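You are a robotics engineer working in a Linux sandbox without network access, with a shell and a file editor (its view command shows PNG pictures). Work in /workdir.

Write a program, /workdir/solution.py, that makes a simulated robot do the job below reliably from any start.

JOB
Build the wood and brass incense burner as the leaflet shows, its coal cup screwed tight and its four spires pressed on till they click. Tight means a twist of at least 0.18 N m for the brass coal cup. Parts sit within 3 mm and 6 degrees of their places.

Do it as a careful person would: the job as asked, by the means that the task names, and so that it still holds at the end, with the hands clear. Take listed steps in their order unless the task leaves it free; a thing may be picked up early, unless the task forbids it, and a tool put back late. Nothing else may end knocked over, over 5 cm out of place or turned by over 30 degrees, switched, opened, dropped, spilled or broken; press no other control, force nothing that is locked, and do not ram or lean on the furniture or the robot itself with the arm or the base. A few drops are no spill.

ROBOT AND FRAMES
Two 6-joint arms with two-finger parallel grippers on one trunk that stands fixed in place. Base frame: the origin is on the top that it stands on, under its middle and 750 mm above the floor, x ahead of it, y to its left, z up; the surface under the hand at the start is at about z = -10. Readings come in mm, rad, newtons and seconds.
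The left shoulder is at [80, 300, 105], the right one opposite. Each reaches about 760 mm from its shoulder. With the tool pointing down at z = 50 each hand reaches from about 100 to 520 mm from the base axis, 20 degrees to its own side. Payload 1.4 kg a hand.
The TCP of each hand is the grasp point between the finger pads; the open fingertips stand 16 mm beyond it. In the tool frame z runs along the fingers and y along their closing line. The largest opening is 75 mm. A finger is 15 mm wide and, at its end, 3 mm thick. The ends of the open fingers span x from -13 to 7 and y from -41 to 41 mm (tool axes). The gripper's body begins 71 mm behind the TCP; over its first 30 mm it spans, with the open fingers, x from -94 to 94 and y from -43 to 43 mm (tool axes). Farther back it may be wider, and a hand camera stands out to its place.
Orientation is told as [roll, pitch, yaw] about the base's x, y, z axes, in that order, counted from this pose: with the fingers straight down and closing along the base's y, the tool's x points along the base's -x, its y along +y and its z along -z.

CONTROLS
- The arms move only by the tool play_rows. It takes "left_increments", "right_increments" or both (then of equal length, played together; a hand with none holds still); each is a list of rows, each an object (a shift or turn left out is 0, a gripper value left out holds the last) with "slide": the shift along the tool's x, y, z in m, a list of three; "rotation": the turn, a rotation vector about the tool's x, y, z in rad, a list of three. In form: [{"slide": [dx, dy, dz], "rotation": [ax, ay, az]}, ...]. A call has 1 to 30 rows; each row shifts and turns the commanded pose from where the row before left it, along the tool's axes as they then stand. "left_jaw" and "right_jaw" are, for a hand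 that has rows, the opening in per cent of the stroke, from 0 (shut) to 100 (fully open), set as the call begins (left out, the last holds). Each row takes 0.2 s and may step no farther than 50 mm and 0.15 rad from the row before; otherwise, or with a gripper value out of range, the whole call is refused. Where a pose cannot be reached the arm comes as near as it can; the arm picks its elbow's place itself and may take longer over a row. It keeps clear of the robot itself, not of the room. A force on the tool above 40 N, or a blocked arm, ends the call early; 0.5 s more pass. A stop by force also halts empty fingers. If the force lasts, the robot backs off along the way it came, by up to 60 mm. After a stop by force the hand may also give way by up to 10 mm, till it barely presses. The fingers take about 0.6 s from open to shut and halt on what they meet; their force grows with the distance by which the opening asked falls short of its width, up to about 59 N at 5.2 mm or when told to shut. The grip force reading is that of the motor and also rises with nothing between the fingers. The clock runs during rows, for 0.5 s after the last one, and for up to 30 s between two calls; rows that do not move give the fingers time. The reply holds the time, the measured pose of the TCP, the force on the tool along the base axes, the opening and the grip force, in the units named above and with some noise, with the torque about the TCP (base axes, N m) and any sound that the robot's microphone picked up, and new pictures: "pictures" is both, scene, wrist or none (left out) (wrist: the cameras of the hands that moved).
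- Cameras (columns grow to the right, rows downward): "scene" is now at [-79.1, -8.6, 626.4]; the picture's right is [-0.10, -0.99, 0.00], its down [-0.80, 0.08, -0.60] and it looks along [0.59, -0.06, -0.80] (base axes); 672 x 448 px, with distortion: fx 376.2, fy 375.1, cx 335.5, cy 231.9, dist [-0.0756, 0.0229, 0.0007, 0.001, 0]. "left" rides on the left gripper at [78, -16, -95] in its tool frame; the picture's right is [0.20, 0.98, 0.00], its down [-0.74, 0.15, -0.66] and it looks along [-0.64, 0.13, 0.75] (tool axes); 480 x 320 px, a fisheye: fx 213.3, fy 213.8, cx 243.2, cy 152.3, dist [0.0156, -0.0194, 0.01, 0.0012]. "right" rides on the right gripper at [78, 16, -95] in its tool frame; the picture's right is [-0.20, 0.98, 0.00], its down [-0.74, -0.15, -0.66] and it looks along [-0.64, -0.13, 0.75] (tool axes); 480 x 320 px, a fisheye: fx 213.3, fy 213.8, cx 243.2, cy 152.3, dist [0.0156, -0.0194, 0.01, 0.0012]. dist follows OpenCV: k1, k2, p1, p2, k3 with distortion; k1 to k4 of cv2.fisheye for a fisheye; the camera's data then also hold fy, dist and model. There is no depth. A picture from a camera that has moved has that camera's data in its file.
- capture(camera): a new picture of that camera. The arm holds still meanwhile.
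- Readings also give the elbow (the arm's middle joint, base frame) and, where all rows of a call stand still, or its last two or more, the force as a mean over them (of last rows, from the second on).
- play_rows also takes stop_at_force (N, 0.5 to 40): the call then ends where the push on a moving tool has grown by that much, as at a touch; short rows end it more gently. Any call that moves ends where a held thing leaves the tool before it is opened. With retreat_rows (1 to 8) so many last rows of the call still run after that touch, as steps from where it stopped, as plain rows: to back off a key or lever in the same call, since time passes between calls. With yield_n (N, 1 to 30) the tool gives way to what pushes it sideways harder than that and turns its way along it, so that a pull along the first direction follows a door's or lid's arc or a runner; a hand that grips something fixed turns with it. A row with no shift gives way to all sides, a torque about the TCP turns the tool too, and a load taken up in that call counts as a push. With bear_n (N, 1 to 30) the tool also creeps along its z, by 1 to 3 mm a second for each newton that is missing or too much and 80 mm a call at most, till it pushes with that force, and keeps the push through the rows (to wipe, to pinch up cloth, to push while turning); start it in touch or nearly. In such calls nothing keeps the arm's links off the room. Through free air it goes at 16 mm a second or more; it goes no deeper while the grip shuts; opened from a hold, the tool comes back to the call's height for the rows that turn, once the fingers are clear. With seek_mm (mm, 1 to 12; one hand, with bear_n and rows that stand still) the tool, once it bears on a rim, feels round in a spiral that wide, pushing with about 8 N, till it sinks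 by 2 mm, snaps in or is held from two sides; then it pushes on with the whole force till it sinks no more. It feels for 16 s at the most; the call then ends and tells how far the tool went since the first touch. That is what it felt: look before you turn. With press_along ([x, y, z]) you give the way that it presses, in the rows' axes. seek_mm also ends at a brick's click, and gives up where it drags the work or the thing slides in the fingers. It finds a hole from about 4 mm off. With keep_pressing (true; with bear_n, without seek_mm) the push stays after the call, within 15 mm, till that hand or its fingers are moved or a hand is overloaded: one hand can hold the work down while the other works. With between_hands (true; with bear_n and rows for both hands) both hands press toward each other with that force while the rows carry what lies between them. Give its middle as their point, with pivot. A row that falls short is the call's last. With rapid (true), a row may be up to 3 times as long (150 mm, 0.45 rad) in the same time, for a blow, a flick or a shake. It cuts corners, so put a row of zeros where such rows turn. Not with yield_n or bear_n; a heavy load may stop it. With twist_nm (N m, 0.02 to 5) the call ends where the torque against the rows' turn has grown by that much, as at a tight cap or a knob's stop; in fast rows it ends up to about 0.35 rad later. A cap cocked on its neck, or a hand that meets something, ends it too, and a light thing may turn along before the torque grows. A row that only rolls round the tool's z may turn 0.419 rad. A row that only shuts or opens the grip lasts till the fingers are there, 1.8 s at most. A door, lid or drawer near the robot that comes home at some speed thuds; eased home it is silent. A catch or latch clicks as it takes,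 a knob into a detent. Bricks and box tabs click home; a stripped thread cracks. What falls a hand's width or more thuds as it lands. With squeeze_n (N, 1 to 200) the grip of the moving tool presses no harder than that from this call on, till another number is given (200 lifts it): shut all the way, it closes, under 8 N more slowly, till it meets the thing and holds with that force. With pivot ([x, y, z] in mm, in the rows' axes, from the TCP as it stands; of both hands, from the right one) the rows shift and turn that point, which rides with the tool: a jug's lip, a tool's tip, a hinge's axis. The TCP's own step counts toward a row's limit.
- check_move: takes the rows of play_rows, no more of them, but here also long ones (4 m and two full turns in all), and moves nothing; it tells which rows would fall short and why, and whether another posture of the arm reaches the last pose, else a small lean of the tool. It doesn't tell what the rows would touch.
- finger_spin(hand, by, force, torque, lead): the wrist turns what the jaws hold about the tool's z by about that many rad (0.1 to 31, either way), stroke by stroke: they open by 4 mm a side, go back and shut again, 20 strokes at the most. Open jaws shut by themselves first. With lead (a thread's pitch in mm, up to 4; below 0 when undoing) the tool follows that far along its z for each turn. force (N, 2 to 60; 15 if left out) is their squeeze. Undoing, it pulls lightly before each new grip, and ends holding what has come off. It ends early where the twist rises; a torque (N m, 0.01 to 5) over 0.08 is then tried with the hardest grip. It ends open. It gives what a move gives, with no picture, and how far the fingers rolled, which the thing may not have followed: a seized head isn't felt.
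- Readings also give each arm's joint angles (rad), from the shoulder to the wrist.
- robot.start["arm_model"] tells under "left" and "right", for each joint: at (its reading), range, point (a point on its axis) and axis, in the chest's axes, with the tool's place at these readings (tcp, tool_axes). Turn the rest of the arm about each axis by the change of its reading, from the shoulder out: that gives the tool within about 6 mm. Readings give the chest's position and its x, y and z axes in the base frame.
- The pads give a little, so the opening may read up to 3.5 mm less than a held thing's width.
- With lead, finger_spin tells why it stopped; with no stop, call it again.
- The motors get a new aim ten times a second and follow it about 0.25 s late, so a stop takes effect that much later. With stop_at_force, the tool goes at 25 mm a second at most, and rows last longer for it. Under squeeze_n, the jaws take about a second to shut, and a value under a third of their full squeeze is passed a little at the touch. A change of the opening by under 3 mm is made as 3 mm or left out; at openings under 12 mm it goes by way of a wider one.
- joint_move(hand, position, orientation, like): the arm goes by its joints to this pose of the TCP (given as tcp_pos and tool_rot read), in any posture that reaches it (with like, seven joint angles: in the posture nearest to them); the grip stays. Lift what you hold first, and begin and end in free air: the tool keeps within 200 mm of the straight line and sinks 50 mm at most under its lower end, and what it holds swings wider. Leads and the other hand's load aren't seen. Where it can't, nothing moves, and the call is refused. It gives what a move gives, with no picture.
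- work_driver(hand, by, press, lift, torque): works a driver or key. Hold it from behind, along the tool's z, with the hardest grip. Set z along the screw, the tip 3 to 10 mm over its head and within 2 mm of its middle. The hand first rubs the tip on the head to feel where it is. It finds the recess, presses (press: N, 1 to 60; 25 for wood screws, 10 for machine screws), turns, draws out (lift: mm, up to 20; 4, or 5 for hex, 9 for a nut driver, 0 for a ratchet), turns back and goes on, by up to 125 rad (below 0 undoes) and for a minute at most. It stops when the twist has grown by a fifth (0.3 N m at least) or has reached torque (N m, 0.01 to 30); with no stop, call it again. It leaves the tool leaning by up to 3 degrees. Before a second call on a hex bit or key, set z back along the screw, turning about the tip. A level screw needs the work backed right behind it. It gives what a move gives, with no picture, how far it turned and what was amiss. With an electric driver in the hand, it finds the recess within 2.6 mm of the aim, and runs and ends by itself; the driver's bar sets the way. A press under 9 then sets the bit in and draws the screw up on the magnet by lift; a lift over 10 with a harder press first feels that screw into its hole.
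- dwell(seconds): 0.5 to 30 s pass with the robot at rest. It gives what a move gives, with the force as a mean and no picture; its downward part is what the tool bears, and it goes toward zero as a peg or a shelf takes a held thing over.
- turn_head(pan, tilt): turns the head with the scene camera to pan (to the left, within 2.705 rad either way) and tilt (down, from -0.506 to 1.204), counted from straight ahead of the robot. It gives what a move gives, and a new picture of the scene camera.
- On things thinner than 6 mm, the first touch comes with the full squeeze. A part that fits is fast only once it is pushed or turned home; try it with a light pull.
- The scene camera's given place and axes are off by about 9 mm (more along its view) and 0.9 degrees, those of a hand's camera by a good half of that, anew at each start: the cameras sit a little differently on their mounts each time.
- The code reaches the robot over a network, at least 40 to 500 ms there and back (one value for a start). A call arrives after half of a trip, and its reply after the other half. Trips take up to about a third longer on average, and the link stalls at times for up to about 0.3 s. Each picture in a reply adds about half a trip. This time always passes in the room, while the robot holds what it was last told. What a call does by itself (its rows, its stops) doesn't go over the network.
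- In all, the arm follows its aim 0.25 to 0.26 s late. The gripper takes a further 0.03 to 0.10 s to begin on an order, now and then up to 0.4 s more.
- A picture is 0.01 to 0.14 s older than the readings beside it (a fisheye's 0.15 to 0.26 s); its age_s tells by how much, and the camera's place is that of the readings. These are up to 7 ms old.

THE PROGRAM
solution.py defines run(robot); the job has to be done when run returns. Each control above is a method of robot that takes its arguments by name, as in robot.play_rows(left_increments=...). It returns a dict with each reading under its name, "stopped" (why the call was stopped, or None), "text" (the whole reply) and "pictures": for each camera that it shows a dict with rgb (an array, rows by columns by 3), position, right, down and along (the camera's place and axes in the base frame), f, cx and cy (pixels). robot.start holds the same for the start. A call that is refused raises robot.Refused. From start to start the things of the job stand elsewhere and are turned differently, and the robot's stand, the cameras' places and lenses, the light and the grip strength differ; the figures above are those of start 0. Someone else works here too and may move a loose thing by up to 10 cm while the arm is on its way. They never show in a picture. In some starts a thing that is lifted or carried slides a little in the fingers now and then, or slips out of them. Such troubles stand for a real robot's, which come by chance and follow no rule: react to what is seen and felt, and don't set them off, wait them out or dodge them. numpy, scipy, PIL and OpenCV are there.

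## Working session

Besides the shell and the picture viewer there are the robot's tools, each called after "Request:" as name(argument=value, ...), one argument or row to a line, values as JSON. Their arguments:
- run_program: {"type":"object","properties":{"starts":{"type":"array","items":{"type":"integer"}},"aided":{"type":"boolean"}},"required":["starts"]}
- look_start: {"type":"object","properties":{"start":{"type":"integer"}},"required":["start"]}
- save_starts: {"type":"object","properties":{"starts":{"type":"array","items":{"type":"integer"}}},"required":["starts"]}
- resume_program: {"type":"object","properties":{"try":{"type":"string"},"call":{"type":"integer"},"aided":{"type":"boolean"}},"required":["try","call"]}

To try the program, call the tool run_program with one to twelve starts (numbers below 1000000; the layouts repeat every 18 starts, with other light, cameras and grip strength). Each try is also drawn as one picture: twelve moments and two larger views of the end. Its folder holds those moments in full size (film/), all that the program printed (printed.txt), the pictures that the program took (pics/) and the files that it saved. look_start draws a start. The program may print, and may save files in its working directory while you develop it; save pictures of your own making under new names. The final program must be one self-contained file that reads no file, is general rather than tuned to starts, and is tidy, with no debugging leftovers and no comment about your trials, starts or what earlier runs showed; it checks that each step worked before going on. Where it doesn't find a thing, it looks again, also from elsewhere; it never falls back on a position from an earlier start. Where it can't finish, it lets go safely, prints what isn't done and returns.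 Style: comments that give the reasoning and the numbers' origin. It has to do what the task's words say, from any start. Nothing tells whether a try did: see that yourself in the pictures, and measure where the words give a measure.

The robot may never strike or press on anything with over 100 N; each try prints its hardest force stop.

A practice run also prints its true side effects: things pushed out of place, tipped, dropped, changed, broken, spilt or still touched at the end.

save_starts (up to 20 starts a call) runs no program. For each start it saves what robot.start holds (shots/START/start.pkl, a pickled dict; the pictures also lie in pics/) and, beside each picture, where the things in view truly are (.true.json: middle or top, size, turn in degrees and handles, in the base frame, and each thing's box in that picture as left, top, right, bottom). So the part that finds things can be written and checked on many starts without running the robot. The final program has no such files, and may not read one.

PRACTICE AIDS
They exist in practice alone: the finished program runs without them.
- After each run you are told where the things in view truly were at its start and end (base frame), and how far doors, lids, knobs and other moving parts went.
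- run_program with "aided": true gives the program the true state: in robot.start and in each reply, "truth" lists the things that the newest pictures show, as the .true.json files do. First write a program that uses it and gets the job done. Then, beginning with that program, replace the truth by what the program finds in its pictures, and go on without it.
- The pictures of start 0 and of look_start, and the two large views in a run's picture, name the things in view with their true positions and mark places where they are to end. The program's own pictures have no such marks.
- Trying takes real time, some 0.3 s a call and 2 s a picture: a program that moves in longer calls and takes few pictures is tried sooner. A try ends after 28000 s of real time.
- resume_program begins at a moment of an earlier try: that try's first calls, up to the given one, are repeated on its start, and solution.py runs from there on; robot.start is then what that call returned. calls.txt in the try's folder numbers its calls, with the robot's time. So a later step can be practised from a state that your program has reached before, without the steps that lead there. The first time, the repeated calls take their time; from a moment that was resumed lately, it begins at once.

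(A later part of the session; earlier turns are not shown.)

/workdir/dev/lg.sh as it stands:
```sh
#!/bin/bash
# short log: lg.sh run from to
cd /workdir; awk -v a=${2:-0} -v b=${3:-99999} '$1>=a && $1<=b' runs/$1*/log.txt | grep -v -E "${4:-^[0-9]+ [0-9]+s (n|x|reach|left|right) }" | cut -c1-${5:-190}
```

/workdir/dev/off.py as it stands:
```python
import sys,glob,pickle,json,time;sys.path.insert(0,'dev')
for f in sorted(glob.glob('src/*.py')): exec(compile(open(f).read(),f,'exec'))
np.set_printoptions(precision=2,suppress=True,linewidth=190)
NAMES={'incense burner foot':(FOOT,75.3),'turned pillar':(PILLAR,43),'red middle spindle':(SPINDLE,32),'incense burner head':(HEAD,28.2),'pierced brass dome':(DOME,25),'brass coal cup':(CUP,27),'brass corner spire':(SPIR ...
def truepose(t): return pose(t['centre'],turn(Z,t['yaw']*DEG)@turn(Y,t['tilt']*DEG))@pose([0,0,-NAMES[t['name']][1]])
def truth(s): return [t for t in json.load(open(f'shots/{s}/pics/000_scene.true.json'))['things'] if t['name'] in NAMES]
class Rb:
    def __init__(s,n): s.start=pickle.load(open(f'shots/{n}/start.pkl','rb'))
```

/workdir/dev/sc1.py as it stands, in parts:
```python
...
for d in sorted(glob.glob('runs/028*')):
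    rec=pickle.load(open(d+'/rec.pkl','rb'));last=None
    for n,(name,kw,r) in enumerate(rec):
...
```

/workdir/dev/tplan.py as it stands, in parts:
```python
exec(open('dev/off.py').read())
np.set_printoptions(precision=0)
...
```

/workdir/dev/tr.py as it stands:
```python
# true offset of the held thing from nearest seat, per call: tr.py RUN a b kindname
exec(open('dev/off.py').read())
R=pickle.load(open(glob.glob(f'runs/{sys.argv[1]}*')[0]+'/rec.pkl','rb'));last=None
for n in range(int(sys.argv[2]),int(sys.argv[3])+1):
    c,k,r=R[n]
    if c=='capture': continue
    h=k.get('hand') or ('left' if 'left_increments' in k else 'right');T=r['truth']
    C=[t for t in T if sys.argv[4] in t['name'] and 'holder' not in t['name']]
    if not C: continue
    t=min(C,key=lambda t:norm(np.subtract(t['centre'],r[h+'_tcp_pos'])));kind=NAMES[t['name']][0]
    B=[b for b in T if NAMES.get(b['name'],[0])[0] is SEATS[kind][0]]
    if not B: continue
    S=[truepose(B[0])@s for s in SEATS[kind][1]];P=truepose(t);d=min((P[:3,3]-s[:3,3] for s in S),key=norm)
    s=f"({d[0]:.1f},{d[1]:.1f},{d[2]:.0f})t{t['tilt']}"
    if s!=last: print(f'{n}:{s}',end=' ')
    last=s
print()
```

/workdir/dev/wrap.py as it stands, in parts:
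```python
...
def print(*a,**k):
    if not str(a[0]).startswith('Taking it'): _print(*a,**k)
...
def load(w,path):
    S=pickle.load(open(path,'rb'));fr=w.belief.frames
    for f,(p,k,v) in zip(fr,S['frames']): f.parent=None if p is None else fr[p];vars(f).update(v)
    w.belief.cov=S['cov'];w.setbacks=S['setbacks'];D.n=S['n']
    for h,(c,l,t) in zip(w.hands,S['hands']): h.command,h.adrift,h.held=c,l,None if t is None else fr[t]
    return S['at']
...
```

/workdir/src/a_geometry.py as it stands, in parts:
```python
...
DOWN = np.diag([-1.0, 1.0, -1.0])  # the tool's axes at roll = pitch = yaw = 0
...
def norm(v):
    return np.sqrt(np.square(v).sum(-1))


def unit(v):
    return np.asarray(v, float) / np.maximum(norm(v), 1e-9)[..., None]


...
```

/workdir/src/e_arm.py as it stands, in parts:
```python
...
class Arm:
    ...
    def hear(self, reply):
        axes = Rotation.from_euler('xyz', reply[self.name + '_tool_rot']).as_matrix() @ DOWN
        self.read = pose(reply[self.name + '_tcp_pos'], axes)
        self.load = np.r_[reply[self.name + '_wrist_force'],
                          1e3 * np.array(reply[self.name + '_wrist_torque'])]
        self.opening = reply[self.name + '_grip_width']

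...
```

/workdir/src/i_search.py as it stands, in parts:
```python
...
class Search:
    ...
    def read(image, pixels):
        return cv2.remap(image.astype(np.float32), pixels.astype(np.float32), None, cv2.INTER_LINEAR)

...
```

```bash
cd /workdir && bash dev/lg.sh 050_start66 198 245 '^[0-9]+ [0-9]+s +(left|right) ' 200; python3 dev/tr.py 050_start66 205 240 pillar
```

```text
198 252s TRUE pill(342,-125,113 y-69 t0)
200 252s   pic60 r: foot+85(5.1,-3.2) pilla0+88(0.6,-0.1) pilla3+92(0.0,0.0) spind+88(0.4,0.3) pilla1+75(0.1,0.1)
201 252s   pic61 s: foot+89(0.1,0.0) pilla0+80(0.0,0.0) pilla3+91(0.1,-0.0) spind+75(0.0,-0.0) pilla1+84(0.3,0.1)
203 255s reach 2 [0.4 0.4 0.2] push [ 0.1 -0.1 0.2]
204 255s   pic62 r: foot+84(1.1,-0.6) pilla0+92(0.4,-0.0) pilla3+94(0.0,0.0) spind+91(0.3,0.2) pilla1+71(0.1,0.0)
208 259s reach 4 [-0. 0.3 0.5] push [-0. 0. -0.4]
208 259s lower off [-0.1 -0.3 14.5] [0.1 0. 0.2] push [-0. 0. -0.4] tz -14 -10 F [-1.2 -0.3 -0.5] w 16.6 sd [0.8 0.8 0.6 0.5 0.4 2. ]
209 260s n off [-0.1 0.5 13.4] [-0.1 0.1 0.2] push [ 0.2 0.2 -1.1] tz -41 10 F [-3.8 -1.3 -1.4] w 16.6
210 261s n off [-0.1 -0.6 10.3] [-0. 0.2 -0.1] push [ 0.1 0.2 -0.8] tz -42 30 F [-1.4 0.1 0.2] w 16.6
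211 263s n off [-0.9 -0.1 6.8] [-0.1 0.2 -0. ] push [ 0.1 0.1 -0.4] tz -27 -40 F [-1.7 -0.7 0.6] w 16.6
212 264s n off [-1.1 0.3 4. ] [-0. 0.2 0. ] push [ 0.2 0.1 -0.5] tz -26 10 F [-3. -0.6 -3.1] w 16.6
213 265s n off [-1. -1.2 0.9] [-0.1 0.2 -0.2] push [ 0.1 0.2 -0.5] tz -31 -10 F [-1.8 -1.5 -2.5] w 16.6
213 265s lowered None off [-1. -1.2 0.9] [-0.1 0.2 -0.2] push [ 0.1 0.2 -0.5] tz -31 -10 F [-1.8 -1.5 -2.5] w 16.6
214 265s   pic63 r: foot+86(0.7,-0.5) pilla0+90(0.2,0.1) pilla3+94(0.0,0.0) spind+92(0.2,0.2) pilla1+57(0.0,-0.0)
214 265s upright? [-0.2 -0.1 0.6] 0.53 sd [0.4 0.6 0.4 0.6 0.4 2.1] push [ 0.1 0.2 -0.5] true [(86.0, 0)]
215 265s   pic64 s: foot+88(0.1,0.1) pilla3+90(0.1,-0.0) spind+68(0.0,-0.0) pilla1+72(0.1,0.0)
216 267s n off [-0.5 0.7 0.6] [ 0.4 -0.3 -0. ] push [-0. -0.1 -0.1] tz -54 10 F [-0.6 0.4 -0.9] w 16.6
217 268s n off [-0.9 1.3 1.1] [ 0.3 -0.2 -0.1] push [-0. -0.4 0.2] tz -33 30 F [3. 1.3 2.5] w 16.6
218 268s n off [-0.2 0.4 2.4] [-0.1 0.1 -0.3] push [ 0.1 -0.4 -0.2] tz 24 20 F [0.7 0.4 1.4] w 16.6
219 269s n off [-0. -0.5 2.2] [-0. 0.1 -0.3] push [ 0.1 -0.3 -0.5] tz 45 20 F [1.2 0.3 0.1] w 16.6
220 270s n off [-0.2 0.7 2.4] [-0. 0. 0.] push [ 0.3 -0.2 -0.8] tz 25 -80 F [3.1 0.6 1.7] w 16.6
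221 271s n off [-0.4 -0.6 2.4] [-0. 0.1 0.1] push [ 0.4 0. -1.3] tz -32 -60 F [ 0.1 -0.1 -0.3] w 16.6
222 272s n off [-0.2 -0.1 2.2] [-0.1 0.1 -0.2] push [ 0.5 0.1 -1.6] tz -13 10 F [ 0.2 -0.5 -0. ] w 16.6
222 272s reach 7 [-0. -0.1 -0.5] push [ 0.5 0.1 -1.6]
223 272s   pic65 r: foot+84(0.4,-0.1) pilla0+92(0.2,0.3) pilla3+91(0.1,0.1) spind+99(0.2,0.2) pilla1+58(0.0,-0.0)
223 272s upright? [ 0.1 -0.1 2.3] 0.12 sd [0.4 0.5 0.4 0.6 0.4 2.1] push [ 0.5 0.1 -1.6] true [(88.0, 1)]
224 272s   pic66 s: foot+89(0.1,0.0) pilla3+88(0.1,-0.0) spind+64(0.0,-0.0) pilla1+30(6.2,1.5)
225 274s n off [-5.8 -7.8 -0.9] [-1.2 1.1 -1.5] push [ 0.7 1.3 -1.7] tz -18 -90 F [-1.9 0.3 -2.2] w 16.6
226 275s n off [-4.6 -4.5 -0.9] [-0.9 0.7 -0.9] push [ 0.7 2.1 -1.3] tz -56 50 F [-2.5 0.8 -2.3] w 16.6
227 276s TRUE foot(335,-84,75 y-38 t0) pill(378,-79,86 y-128 t0) spin(335,-85,86 y-11 t0)
227 276s n off [-1.1 -0.3 0.1] [-0.2 0.3 -1. ] push [ 0.6 1.9 -0.5] tz 16 50 F [3.5 3.2 2.3] w 16.6
228 276s n off [-0.1 0.3 0.8] [ 0.1 -0. -0.6] push [0.5 1.6 0. ] tz 1 -70 F [-0.3 0.3 -0.4] w 16.6
228 276s reach 4 [ 0. -0.4 1. ] push [0.5 1.6 0. ]
229 276s   pic67 r: foot+82(2.9,2.8) pilla0+88(6.2,-4.2) pilla3+93(0.2,0.2) spind+96(0.2,0.2) pilla1+64(1.7,-0.9)
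229 276s upright? [0. 0.1 2.5] 1.86 sd [0.4 0.5 0.6 0.9 0.7 2.6] push [0.5 1.6 0. ] true [(88.0, 4)]
230 276s   pic68 s: foot+91(5.4,0.2) pilla0+70(8.8,6.1) pilla3+92(0.2,0.0) spind+62(0.0,-0.0) pilla1-19
231 279s TRUE foot(336,-76,75 y-35 t0) pill(378,-68,86 y-125 t0) spin(336,-77,86 y-7 t0)
231 279s n off [6. 7.1 4. ] [ 0.8 -1.1 -1.4] push [ 0.3 1.1 -0.2] tz -16 20 F [1.6 2. 1.2] w 16.6
232 280s n off [6. 6.9 3.6] [ 0.6 -0.1 -1.7] push [ 0.3 0.6 -0.1] tz 21 60 F [1.2 1.8 0.5] w 16.6
233 280s n off [6.3 6.3 3. ] [ 0.4 -0.3 -1.4] push [0.2 0.1 0.2] tz -7 -20 F [0.7 1.2 1.5] w 16.6
234 281s n off [6.8 4.2 3.1] [ 0.1 -0.3 -1.7] push [ 0. -0. 0.5] tz -4 0 F [-1.1 -0.2 -1. ] w 16.6
235 282s n off [5.9 4.6 3.3] [ 0.1 -0.4 -1.6] push [-0.1 -0.2 0.5] tz -30 20 F [-0.9 -0.3 0.1] w 16.6
236 283s n off [5.7 4.5 3.2] [ 0.1 -0.3 -1.6] push [-0.2 -0.3 0.5] tz -57 -40 F [-0.7 0.2 -0.1] w 16.6
237 284s n off [5.5 4.7 3.4] [ 0.1 -0.1 -1.9] push [-0.2 -0.4 0.4] tz -12 0 F [-2. -0.6 -0.3] w 16.6
238 284s n off [5.4 5.1 3.1] [ 0.1 -0.2 -1.8] push [-0.3 -0.6 0.5] tz 14 10 F [-1.2 0.4 -0.5] w 16.6
238 284s reach 8 [-0.6 -1.2 -0.4] push [-0.3 -0.6 0.5]
239 286s TRUE foot(340,-76,75 y-33 t0) pill(356,-90,63 y-53 t90) pill(247,-217,9 y63 t90) spin(339,-76,86 y1 t0)
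240 288s TRUE pill(125,-455,9 y-117 t90)
241 288s   pic69 r: foot+80(4.0,1.3) pilla1-17 pilla3-5 spind+90(0.2,0.1)
242 288s TRUE pill(114,-477,9 y63 t90)
242 288s   pic70 s: foot+89(4.8,0.8) pilla1-40 pilla3-18 spind+89(0.1,-0.0)
242 288s MISHAP the pillar is not where it was
242 288s DISENGAGE
244 290s   pic71 r: foot+80(0.2,-0.2) spind+88(0.1,0.1) pilla3-8
245 290s   pic72 s: foot+88(0.0,0.0) spind+81(0.0,0.0) pilla3-18
245 290s hover [341.1 -78.4 60. ]
205:(1.3,2.3,16)t0 206:(1.3,0.3,15)t0 208:(1.3,0.3,14)t0 209:(1.3,0.3,13)t0 210:(1.3,0.3,10)t0 211:(0.3,0.3,7)t0 212:(0.3,0.3,4)t0 213:(0.3,0.3,1)t0 218:(1.0,1.0,3)t1 225:(-0.7,1.1,1)t4 226:(-1.5,1.0,1)t4 227:(-1.2,0.9,3)t4 231:(-0.9,0.2,4)t2 233:(0.1,0.2,4)t2 234:(0.4,-0.5,3)t1 235:(-0.6,-0.5,4)t1 238:(-0.6,-0.5,3)t1 239:(-1.1,-21.2,21)t90 
```

```bash
cd /workdir && cat > dev/pb.py <<'EOF'
exec(open('dev/off.py').read())
import re
rows=[]
for d in sorted(sum([glob.glob(f'runs/{r}*') for r in sys.argv[1:]],[])):
    R=pickle.load(open(d+'/rec.pkl','rb'));last=None
    for l in open(d+'/log.txt'):
        if ' grasp ' in l and 'pilla' in l: h=l.split()[3];g=int(l.split()[0])
        if 'upright?' in l: last=int(l.split()[0])
        if ' sits pilla' in l and last:
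            n=int(l.split()[0]);k=last
            while R[k][0]=='capture': k-=1
            tcp=np.array(R[k][2][h+'_tcp_pos']);A=Rotation.from_euler('xyz',R[k][2][h+'_tool_rot']).as_matrix()@DOWN
            def P(i,tcp=tcp):
                C=[t for t in R[i][2]['truth'] if t['name']=='turned pillar'];return min(C,key=lambda t:norm((t['centre']-tcp)[:2]))
            a,b=P(last),P(n);last=None
            gt=np.array(R[g][2][h+'_tcp_pos']);G=Rotation.from_euler('xyz',R[g][2][h+'_tool_rot']).as_matrix()@DOWN;g0,g1=P(g-1,gt),P(g,gt);e=np.subtract(g1['centre'],g0['centre'])
            if b['tilt']>1 or a['tilt']>2: continue
            v=np.subtract(a['centre'],b['centre']);rows.append([v@unit(A[:,0]*[1,1,0]),v@A[:,1]*(1 if h=='left' else -1),v[2],a['tilt'],e@unit(G[:,0]*[1,1,0]),e@G[:,1],g1['tilt']])
rows=np.array(rows);print(len(rows),rows.mean(0),rows.std(0))
for t in (0,1): r=rows[rows[:,3]==t];print(t,len(r),r.mean(0),r.std(0))
print(np.bincount(rows[:,6].astype(int))[:6])
EOF
python3 dev/pb.py 040; python3 dev/pb.py 050; bash dev/lg.sh 050_start66 330 612 '^[0-9]+ [0-9]+s +(n|x|reach|left|right|hover) ' 150 | grep -E "TRUE|MISHAP|adopt|plan|pilla3[-+]" | cut -c1-170 | head -70
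```

```text
47 [-0.18 -0.04  0.34  0.28 -0.04  0.13  0.87] [0.35 0.38 0.63 0.45 0.34 0.52 0.44]
0 34 [-0.04 -0.06  0.32  0.    0.    0.07  0.85] [0.18 0.29 0.58 0.   0.29 0.52 0.49]
1 13 [-0.55  0.01  0.38  1.   -0.16  0.28  0.92] [0.41 0.54 0.74 0.   0.44 0.49 0.27]
[ 8 37  2]
47 [-0.06  0.02  0.19  0.23  0.06  0.12  2.74] [ 0.29  0.32  0.49  0.42  0.33  0.65 12.88]
0 36 [-0.02  0.03  0.17  0.    0.1   0.16  0.89] [0.07 0.28 0.5  0.   0.32 0.59 0.61]
1 11 [-0.22 -0.01  0.27  1.   -0.07 -0.    8.82] [ 0.55  0.44  0.45  0.    0.31  0.8  25.68]
[12 30  3  1  0  0]
340 412s TRUE pill(349,-118,86 y-59 t0)
344 414s MISHAP no hand can bring the pillar to its place
354 434s adopt pilla1 [ 116. -480. 8.7] 90 True
355 436s plan pilla3 right 1.97 None 0.2
359 450s   pic106 r: pilla3-4
359 450s MISHAP the pillar is not where it was
370 468s   pic112 r: foot+49(1.4,-0.8) pilla0+87(0.1,0.2) pilla2+0(0.1,0.1) spind+80(0.0,0.0) pilla3-18
400 528s   pic127 r: foot+92(2.5,0.3) holde+100(0.5,0.5) pilla0+91(0.0,-0.0) pilla3-35 pilla3-6 pilla3-2 pilla3-2 pilla3-2
406 545s   pic128 l: foot+97(5.2,-0.1) holde+83(1.2,0.1) pilla3-0 pilla3-0
410 560s   pic129 l: holde+73(0.9,-2.0) spire0+49(0.7,0.9) spire2+59(0.0,-0.0) pilla3-15 pilla3-7 pilla3-1 pilla3-12
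424 594s   pic133 r: holde+99(2.0,-0.4) pilla3-8 pilla3-7 pilla3-4 pilla3-2
430 610s   pic135 r: foot+84(0.2,0.1) head+79(0.3,0.1) pilla0+0(0.0,0.0) cup+67(0.4,-0.3) spind+70(0.0,0.0) pilla3-17
436 622s   pic137 r: head+65(19.5,-13.2) pilla1+97(4.2,-0.2) dome+94(0.6,-0.4) pilla3-42
436 622s adopt pilla3 [-107.7 -574.9 8.7] 90 False
436 622s adopt pilla3 [-107.8 -575.9 8.7] 90 True
437 626s plan pilla3 right 2.04 None 0.19
440 631s   pic139 r: pilla3-8
440 631s MISHAP the pillar is not where it was
451 648s   pic145 r: foot+56(1.5,-1.8) pilla0+88(0.1,0.2) pilla2+0(0.1,0.1) spind+0(0.0,-0.0) pilla3-14
481 707s   pic160 r: foot+88(2.0,-0.1) holde+93(0.6,0.9) pilla0+95(0.0,0.0) pilla3-9 pilla3-2 pilla3-1 pilla3-1
485 719s   pic161 l: foot+93(0.9,0.3) holde+79(3.7,-0.6) pilla2+87(0.3,-0.1) spind+85(0.0,-0.1) spire3+88(0.2,0.1) pilla3-37 pilla3-16 pilla3-10 pilla
487 726s   pic162 l: holde+53(3.1,0.9) spire0+84(1.0,0.0) spire2+88(0.1,0.1) pilla3-23 pilla3-1
503 765s   pic166 r: pilla3+49(27.5,-7.8)
503 765s adopt pilla3 [-59.7 52.4 8.7] 90 True
504 768s plan pilla3 left 2.88 None 0.21
507 777s MISHAP there is no clear way for the left arm
508 777s plan pilla1 right 2.38 None 0.19
519 812s TRUE pill(323,-401,152 y138 t135)
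520 819s TRUE pill(331,-35,120 y-142 t180)
538 835s TRUE pill(330,-36,86 y-141 t180)
541 837s plan pilla3 left 1.46 None 0.09
549 876s   pic180 l: pilla3-8
549 876s MISHAP the pillar is not where it was
560 897s   pic186 l: foot+94(0.7,0.3) holde-6 pilla0+81(0.1,0.2) pilla1+75(0.1,0.1) pilla2+97(0.2,0.0) spind+74(0.0,-0.0) spire3+79(0.1,0.1) pilla3-17
560 897s adopt pilla3 [ 22.7 -748.9 8.7] 90 False
560 897s adopt pilla3 [ 20.6 -748.6 8.7] 90 True
561 901s plan pilla3 right 1.48 None 0.07
567 915s   pic188 r: pilla3-6
567 915s MISHAP the pillar is not where it was
609 990s   pic209 l: foot+90(0.1,0.1) holde+84(0.4,0.2) pilla1+84(0.1,0.2) spind+82(0.1,0.0) pilla3+62(3.0,0.0)
611 992s   pic211 l: foot+91(0.5,0.1) spind+81(0.1,0.0) pilla0+83(0.0,0.1) pilla1+80(0.0,0.0) pilla2+91(0.1,0.1) pilla3+62(0.1,-0.2)
611 992s plan head right 0.32 None 0.04
```

```bash
cd /workdir && ls && wc -l src/*.py && ls dev
```

```text
__pycache__
dev
pics
runs
shots
solution.py
src
start0
v
   122 src/a_geometry.py
   199 src/b_shapes.py
   135 src/c_parts.py
   249 src/d_vision.py
   156 src/e_arm.py
   199 src/f_belief.py
   145 src/g_hand.py
   215 src/h_world.py
   156 src/i_search.py
   171 src/j_plan.py
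   117 src/k_survey.py
   383 src/l_job.py
  2247 total
cal.py
cal_cup.py
cal_dome.py
cal_fing.py
cal_fing2.py
cal_foot.py
cal_head.py
cal_parts.py
ck.py
cm.py
colstat.py
drift.py
e1.py
e2.py
e3.py
e4.py
e5.py
e6.py
e7.py
ed.py
err.pkl
err.py
fing.pkl
fitlib.py
j.py
k.py
lagl.py
lg.sh
lib0.py
link0.py
m1.py
m2.py
m3.py
m4.py
m5.py
mk.sh
mont.py
off.py
ov.py
park.py
pb.py
plot.py
rc.py
replay.py
rs.sh
sc1.py
sc2.py
sc3.py
sc4.py
sc5.py
sc6.py
shifts.py
show.py
sm.sh
sp1.py
st.py
stick.py
tdet.py
tmc.py
top.py
tp.sh
tplan.py
tq.py
tr.py
wrap.py
x1.py
x2.py
x3.py
x4.py
x5.py
```

```bash
cd /workdir && cat src/l_job.py | head -330
```

```text
# --------------------------------------------------------------------------------------
# The job.
# --------------------------------------------------------------------------------------

# Where a part is tried in turn, in mm along and across the camera's view, if it does not go
# in. The fits forgive 1.5 mm or more, and distance is what a picture tells least well.
PECKS = [(0, 0), (0, 0), (2, 0), (-2, 0), (0, 2), (0, -2), (4, 0), (-4, 0)]


class Job(Survey):

    def take(self, way):
        """Close a hand on a thing in the way that was planned, looking as it comes nearer."""
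        hand, thing = way.hand, way.thing
        if norm(way.end[:3, 3] - thing.pose[:3, 3]) > 1:
            thing.restate(thing.kind.reversal)
        hold = inverse(thing.pose) @ way.tool
        self.travel(hand, hand.posture(backed(way.tool, 50)), wide(thing.kind, hold))
        for distance in (20, 0, None):
            # Brass may melt into what it mirrors. In a seat, or this near, it is felt for.
            if not any(map(thing.rides_on, self.look(hand, self.around(thing.middle, 110)))) and distance is not None:
                self.miss(thing)
            tool = thing.pose @ hold
            if (np.isinf(takings(self, hand, thing, hold, tool[None], 0)[0])
                    or norm(motion(way.tool, tool)[3:]) > 35 * DEG):
                raise Mishap(f'the {thing.kind.name} needs another grip')
            if distance is not None:
                hand.nudge(backed(tool, distance), still=1)
        thing.upset = True
        hand.reach(tool, hand.tip(), (1.2, 1.2, 2))
        self.grasp(hand, thing)

    def miss(self, thing):
        """A close look has not shown a thing. From afar, cup and dome may have been mixed up."""
        if thing.kind is CUP and thing.parent is self.table:
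            self.all(DOME)[0].lose()
        thing.misses.append(thing.middle)
        thing.lose()
        raise Mishap(f'the {thing.kind.name} is not where it was')

    def grasp(self, hand, thing):
        kind = thing.kind
        hand.move(opening=0, still=7)
        if not hand.holds(thing):
            if hand.opening < 5:
                self.miss(thing)
            raise Mishap(f'the fingers closed to {hand.opening} mm on the {kind.name}')
        hand.held, hand.origin = thing, Goal(kind, thing.parent, [thing.local])
        thing.attach(hand.tool)
        # Closing pushes a thing a little; later it may slide or swivel between the pads.
        thing.loosen(hand.slip([0.3, 2, 0.3], [2, 0.6, 2]))
        thing.slack = hand.slip([4, 0.4, 4], [1.5, 10, 1.5])
        if kind is not HEAD:  # the pads bring a round thing's axis midway between them
            self.belief.tie(hand.tool, thing, lambda held: np.array(
                [apply(held, UP * kind.hold)[1] / 0.3, held[1, 2] / (0.7 * DEG)]))

    def lift(self, hand, goal):
        """Raise the held thing straight up, till it is off any peg of its goal."""
        places = (goal.base.sees(hand.held) - goal.seats)[:, :3, 3]
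        rise = max([goal.travel + 12 - z for *aside, z in places if norm(aside) < 12], default=25)
        for left in np.arange(rise, 0, -30):
            hand.nudge(shifted(hand.tool.pose, min(left, 30) * UP), step=5, still=1)
        self.check_hold(hand)

    def check_hold(self, hand, others=()):
        """Look at the held thing, and at others with it. Returns those seen."""
        thing = hand.held
        if not hand.holds(thing):
            raise Mishap(f'the {thing.kind.name} has slipped')
        thing.loosen(hand.slip([0.12, 0.02, 0.2], [0.1, 0.5, 0.1]))
        return self.look(hand, [*others, thing])

    def place(self, hand, goal):
        """Carry the held thing to its best seat and let it down into it. Returns that seat."""
        thing, base = hand.held, goal.base
        costs = puttings(self, hand, thing, inverse(thing.local), goal, 0)
        if np.isinf(costs.min()):
            raise Mishap(f'the {thing.kind.name} cannot reach its place as it is held')
        seat = goal.seats[costs.argmin()]
        others = [other for other in self.around((base.pose @ seat)[:3, 3], 90) if other is not thing]

        def tool(aim, height):
            return base.pose @ shifted(aim, height * UP) @ inverse(thing.local)

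        def height():
            return (base.sees(thing) - seat)[2, 3]

        self.travel(hand, hand.posture(tool(seat, goal.travel + 15)))
        # The scene camera adds the distances that the hand's camera cannot tell well.
        seen = self.check_hold(hand, others) + self.look(None, others + [thing])
        foot, = self.all(FOOT)
        if base is not self.table and not any(other.rides_on(foot) for other in seen):
            self.miss(foot)
        hand.reach(tool(seat, goal.travel + 8), hand.tip(), (1.5, 1.5, 2.5))
        self.check_hold(hand, others)
        # A thing is in once it is nearer to its seat than to the lowest rim that could stop it.
        rim, rims = goal.travel, [goal.travel] + [TENON] * (thing.kind is HEAD)
        sunk = (min(rim, TENON) + THREAD * (thing.kind is CUP)) / 2 + 0.5
        for along, across in PECKS:
            if rim < goal.travel:  # the head is on the rod, and only its turn can be wrong
                aim = spun(seat, (along + across / 2) * 1.5 * DEG)
            else:
                view = seat[:3, 3] - base.sees(hand.camera)[:3, 3]
                aim = shifted(seat, turn(Z, bearing(view)) @ [along, across, 0])
            hand.reach(tool(aim, rim + 4), hand.tip(), (0.6, 0.6, 2))
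            self.lower(hand, goal, aim)
            if height() > sunk - 2:
                thing.loosen(hand.slip([0.1, 0, 0.4], [0.15, 1.4, 0.15]))  # a knock swivels it
                self.check_hold(hand, others)
            if height() < sunk or base is self.table:
                if thing.kind is PILLAR and base is not self.table:
                    self.straighten(hand, base, seat, others)
                return seat
            # That it stands on a rim tells its height, and so its distance from the camera.
            rim = min(rims, key=lambda level: abs(level - height()))
            if abs(rim - height()) < 5:
                self.belief.tie(base, thing, lambda held: ((held - seat)[2:3, 3] - rim) / 0.6)
            hand.exert(shifted(hand.tool.pose, 4 * UP), hand.tip(), 0)
        raise Mishap(f'the {thing.kind.name} does not go into its place')

    def lower(self, hand, goal, aim):
        """Let the held thing down till it bears with 3 N, too little to move or tip anything."""
        thing = hand.held
        floor = 1.5 if thing.kind is PILLAR and goal.base is not self.table else -6
        for _ in range(40):
            *aside, height = (goal.base.sees(thing) - aim)[:3, 3]
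            if -hand.push()[Z] > 3 or height < floor:
                break
            guided = height < goal.travel - 3  # once it is in, its hole knows best where it belongs
            step = np.clip(height - 4 - TENON * (thing.kind is HEAD), 3, 15) if guided else 2.5
            place = [*np.multiply(aside, 0.6 * guided), height - step]
            hand.nudge(goal.base.pose @ shifted(aim, place) @ inverse(thing.local), step / 3 + 0.3,
                       ease=0.5 * (guided or -hand.push()[Z] > 2))

    def straighten(self, hand, base, seat, others):
        """Stand the held pillar upright. At 1.5 degrees it jams in its socket, and would jump
        out when let go."""
        pillar = hand.held
        for _ in range(3):
            # With its end known to be in the socket, the pictures tell its lean by its top.
            pillar.loosen(hand.slip([0.1, 0, 0.4], [0.15, 1.4, 0.15]))
            base.loosen(base.level(0.3, 0.2))  # a push of 1.5 N slides the foot
            hand.linkage.loosen(hand.linkage.slack / 40)
            self.belief.tie(base, pillar, lambda held: (held - seat)[:2, 3] / 0.3)
            self.check_hold(hand, others)
            self.look(None, others + [pillar])
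            off = inverse(seat) @ base.sees(pillar)
            if lean(off) < 0.5 * DEG:
                break
            upright = base.pose @ spun(seat, bearing(off[:3, 0])) @ pose(max(off[2, 3], 1.5) * UP)
            hand.reach(upright @ inverse(pillar.local), 5 * UP, (0.4, 0.4, 2.5))

    def release(self, hand, parent):
        """Leave the held thing on what it now stands on. Tells whether it is then seen there."""
        thing, hand.held = hand.held, None
        thing.attach(parent)
        thing.loosen(variances(1, 1.5))
        thing.slack = variances(4, 6) + thing.level(10, 8) * (parent is self.table)
        return self.let_go(hand, thing)

    def let_go(self, hand, thing):
        """Ease off, open the fingers and draw back. Tells whether the thing is then seen."""
        if norm(hand.push()[:3]) > 2.5:
            hand.exert(hand.tool.pose, hand.tip(), 0.5)
        hand.move(opening=wide(thing.kind, thing.sees(hand.tool)), still=3)
        hand.nudge(backed(hand.tool.pose, 45), still=1)
        near = self.around(thing.middle, 90)
        return thing in self.look(hand, near) or thing in self.look(None, near)

    def screw(self, hand, cup, hold):
        """Turn the cup down its thread, stroke by stroke, till it is tight."""
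        head, foot, seat = cup.parent, cup.parent.parent, cup.local
        point, angle, twist = inverse(hold)[:3, 3], 0, 0
        height = np.clip(apply(cup.sees(hand.tool), point)[2], 0, THREAD)

        def tool(angles):
            return spun(head.pose @ seat, angles) @ pose(max(height, 0) * UP) @ hold

        # A stroke goes as far as the arm can well go round the cup, half a turn at most.
        angles = np.arange(-18, 19) * 10 * DEG
        costs = awkwardness(self, hand, [tool(angles), shifted(tool(angles), 8 * UP)], cup, caution=0)
        runs = ndimage.label((costs < max(2.5, costs[18] + 1)) | (angles == 0))[0]
        low, high = angles[runs == runs[18]][[0, -1]]
        high = min(high, low + np.pi)
        for _ in range(int((THREAD / PITCH + 3) * 2 * np.pi / max(high - low, 0.5))):
            hand.move(opening=0, still=5)
            while angle > low + 5 * DEG:
                step = min((6 if twist > 150 else 22) * DEG, angle - low)
                angle, height = angle - step, height - PITCH * step / (2 * np.pi)
                # The foot stays put against 23 N mm for each newton of its weight and the push.
                hand.exert(tool(angle), point, 14 if twist > 150 else 9)
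                twist = max(hand.load[5], 0.9 * twist)  # single readings dip
                if twist > 360:  # friction alone reads up to 120 N mm, and 180 are asked
                    hand.exert(tool(angle + 15 * DEG), point, 8)  # let the wound-up arm relax
                    if height > 1.5:
                        raise Mishap('the coal cup jams before it is down')
                    return
            hand.exert(tool(angle), point, 0)
            hand.move(opening=75, still=1)
            back = np.linspace(angle, high, int((high - angle) / 0.13) + 2)
            hand.move(hand.chain(hand.posture(tool(back)))[-1], still=1)
            foot.loosen(foot.level(1, 1.5))  # the burner creeps a little with each stroke
            if not (self.look(hand, [head, foot]) or self.look(None, [foot, head])):
                self.miss(foot)
            angle = high
            hand.reach(tool(angle), point, (1.5, 1.5, 2.5))
        raise Mishap('the coal cup does not come tight')

    def press(self, hand, spire, hold):
        """Press the spire down its pin, harder and harder, till it clicks."""
        tool, point = spire.pose @ hold, inverse(hold)[:3, 3]
        for force in range(4, 35, 3):  # push fits take up to about 25 N
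            hand.exert(tool, point, force)
            if self.clicked():
                return hand.exert(tool, point, 2)
        raise Mishap('the spire does not click')

    def clicked(self):
        return 'snap' in self.heard or 'click' in self.heard

    def fasten(self, hand, head, seat):
        """Screw or press on the held thing. It is let go whatever happens, for a pull on it
        might lift the whole burner."""
        thing, hand.held, foot = hand.held, None, head.parent
        hold = thing.sees(hand.tool)
        self.seat(thing, head, spun(seat, bearing((inverse(seat) @ head.sees(thing))[:3, 0])))
        try:
            (self.screw if thing.kind is CUP else self.press)(hand, thing, hold)
            thing.fitted = True
        finally:
            thing.fitted |= thing.kind is SPIRE and self.clicked()
            foot.loosen(foot.level(2, 2.5) if thing.kind is CUP else foot.level(0.5, 0.5))
            self.let_go(hand, thing)

    def pin_for(self, spire, head, pins):
        """Where a spire that stands loosely on a pin is to be pressed on. Upright, it can reach
        any pin, so it leaves its own to the lying ones if they could hardly reach another."""
        pins = sorted(pins, key=lambda pin: norm((head.sees(spire) - pin)[:3, 3]))
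        lying = [other for other in self.all(SPIRE) if other.parent is self.table]
        spire.parent = None  # it is out of the way by then
        gains = [min([8] + [direct_way(self, other, Goal(SPIRE, head, [pin])).cost
                            for other in lying]) for pin in pins]
        spire.parent = head
        costs = [direct_way(self, spire, Goal(SPIRE, head, [pin])).cost for pin in pins]
        return pins[np.argmax(gains - 0.3 * np.array(costs) + 1.5 * np.eye(len(pins))[0])]

    def advance(self, kind):
        """Make the next move with the parts of one kind: into a seat, or else to a better spot."""
        (base,), seats = self.all(SEATS[kind][0]), SEATS[kind][1]
        left = [thing for thing in self.all(kind) if not thing.fitted]
        hand = next((hand for hand in self.hands if hand.held), None)
        left = [hand.held] if hand else [thing for thing in left if thing.parent is base][:1] or left
        seats = self.vacant(left[0], base, seats)
        if kind is PILLAR:  # the far sockets first, while nothing stands before them
            seats = [max(seats, key=lambda seat: norm((base.pose @ seat)[:2, 3]))]
        elif kind is SPIRE and left[0].parent is base:
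            seats = [self.pin_for(left[0], base, seats)]
        goal = Goal(kind, base, seats)
        if not hand:
            self.heard = ''
            if kind in (CUP, SPIRE) and self.sits(left[0], base, seats[0], THREAD + 2):
                way = direct_way(self, left[0], goal)
                if not way.hand:
                    raise Mishap(f'no hand can reach the {kind.name}')
                self.take(way)
                return self.fasten(way.hand, base, seats[0])
            if kind not in (CUP, SPIRE) and self.settled(left[0]):
                return
            way = plan(self, left, goal)
            self.take(way)
            hand = way.hand
            self.lift(hand, goal)
            goal = way.goal
        elif self.setbacks % 2 == 0:  # this grip has failed twice, so it is changed
            goal = self.refuge(hand)
        thing, seat = hand.held, self.place(hand, goal)
        upright = lean(hand.tool.pose) > 120 * DEG  # a level wrist is too soft to press with
        if goal.base is base and (kind is CUP or kind is SPIRE and (upright or self.clicked())):
            return self.fasten(hand, base, seat)
        if not self.release(hand, goal.base) and not (kind is SPIRE and goal.base is base):
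            self.miss(thing)
        if goal.base is base and kind is not SPIRE and not self.settled(thing):
            raise Mishap(f'the {kind.name} does not sit right')

    def settled(self, thing):
        """Count a thing that needs no fastening as fitted if it sits in one of its seats."""
        kind, seats = SEATS[thing.kind]
        thing.fitted = any(self.sits(thing, *self.all(kind), seat, 2) for seat in seats)
        return thing.fitted

    def inspect(self):
        """Make sure that the pillars still stand, for one that jumps out may take others along."""
        foot, = self.all(FOOT)
        verdicts = {thing: [] for thing in self.stock if thing is foot or thing.fitted}
        for hand in self.close_views(foot):
            view, camera = self.picture(hand)
            for thing, verdict in verdicts.items():
                verdict.append(self.see(view, camera, thing))
            if all(map(any, verdicts.values())):
                return
        for thing, verdict in verdicts.items():
            if foot.known and 0 in verdict and not any(verdict):
                thing.lose()

    def sits(self, thing, base, seat, height):
        """Whether a thing is in a seat, with some margin to the 3 mm and 6 degrees allowed."""
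        off = inverse(seat) @ base.sees(thing)
        return (thing.parent is base and norm(off[:2, 3]) < 2.5 and off[2, 3] < height
                and lean(off) < 4.5 * DEG)

    def refuge(self, hand):
        """Where to set the held thing down: back in the seat it came from, or on the table."""
        thing, goals = hand.held, [hand.origin]
        spots = list(free_spots(self, thing))
        if spots:
            goals.insert(hand.origin.base is not self.table, Goal(thing.kind, self.table, spots))
        return min(goals, key=lambda goal: np.isinf(
            puttings(self, hand, thing, inverse(thing.local), goal, 0).min()))

    def disengage(self):
        """After a mishap, get the hands free of whatever they are at."""
        for hand in self.hands:
            thing = hand.held
            if thing and hand.holds(thing):
                kind, seats = SEATS[thing.kind]
                self.lift(hand, Goal(thing.kind, self.all(kind)[0], seats))
            elif not hand.parked():
                if thing:
                    thing.lose()
                hand.held = None
```

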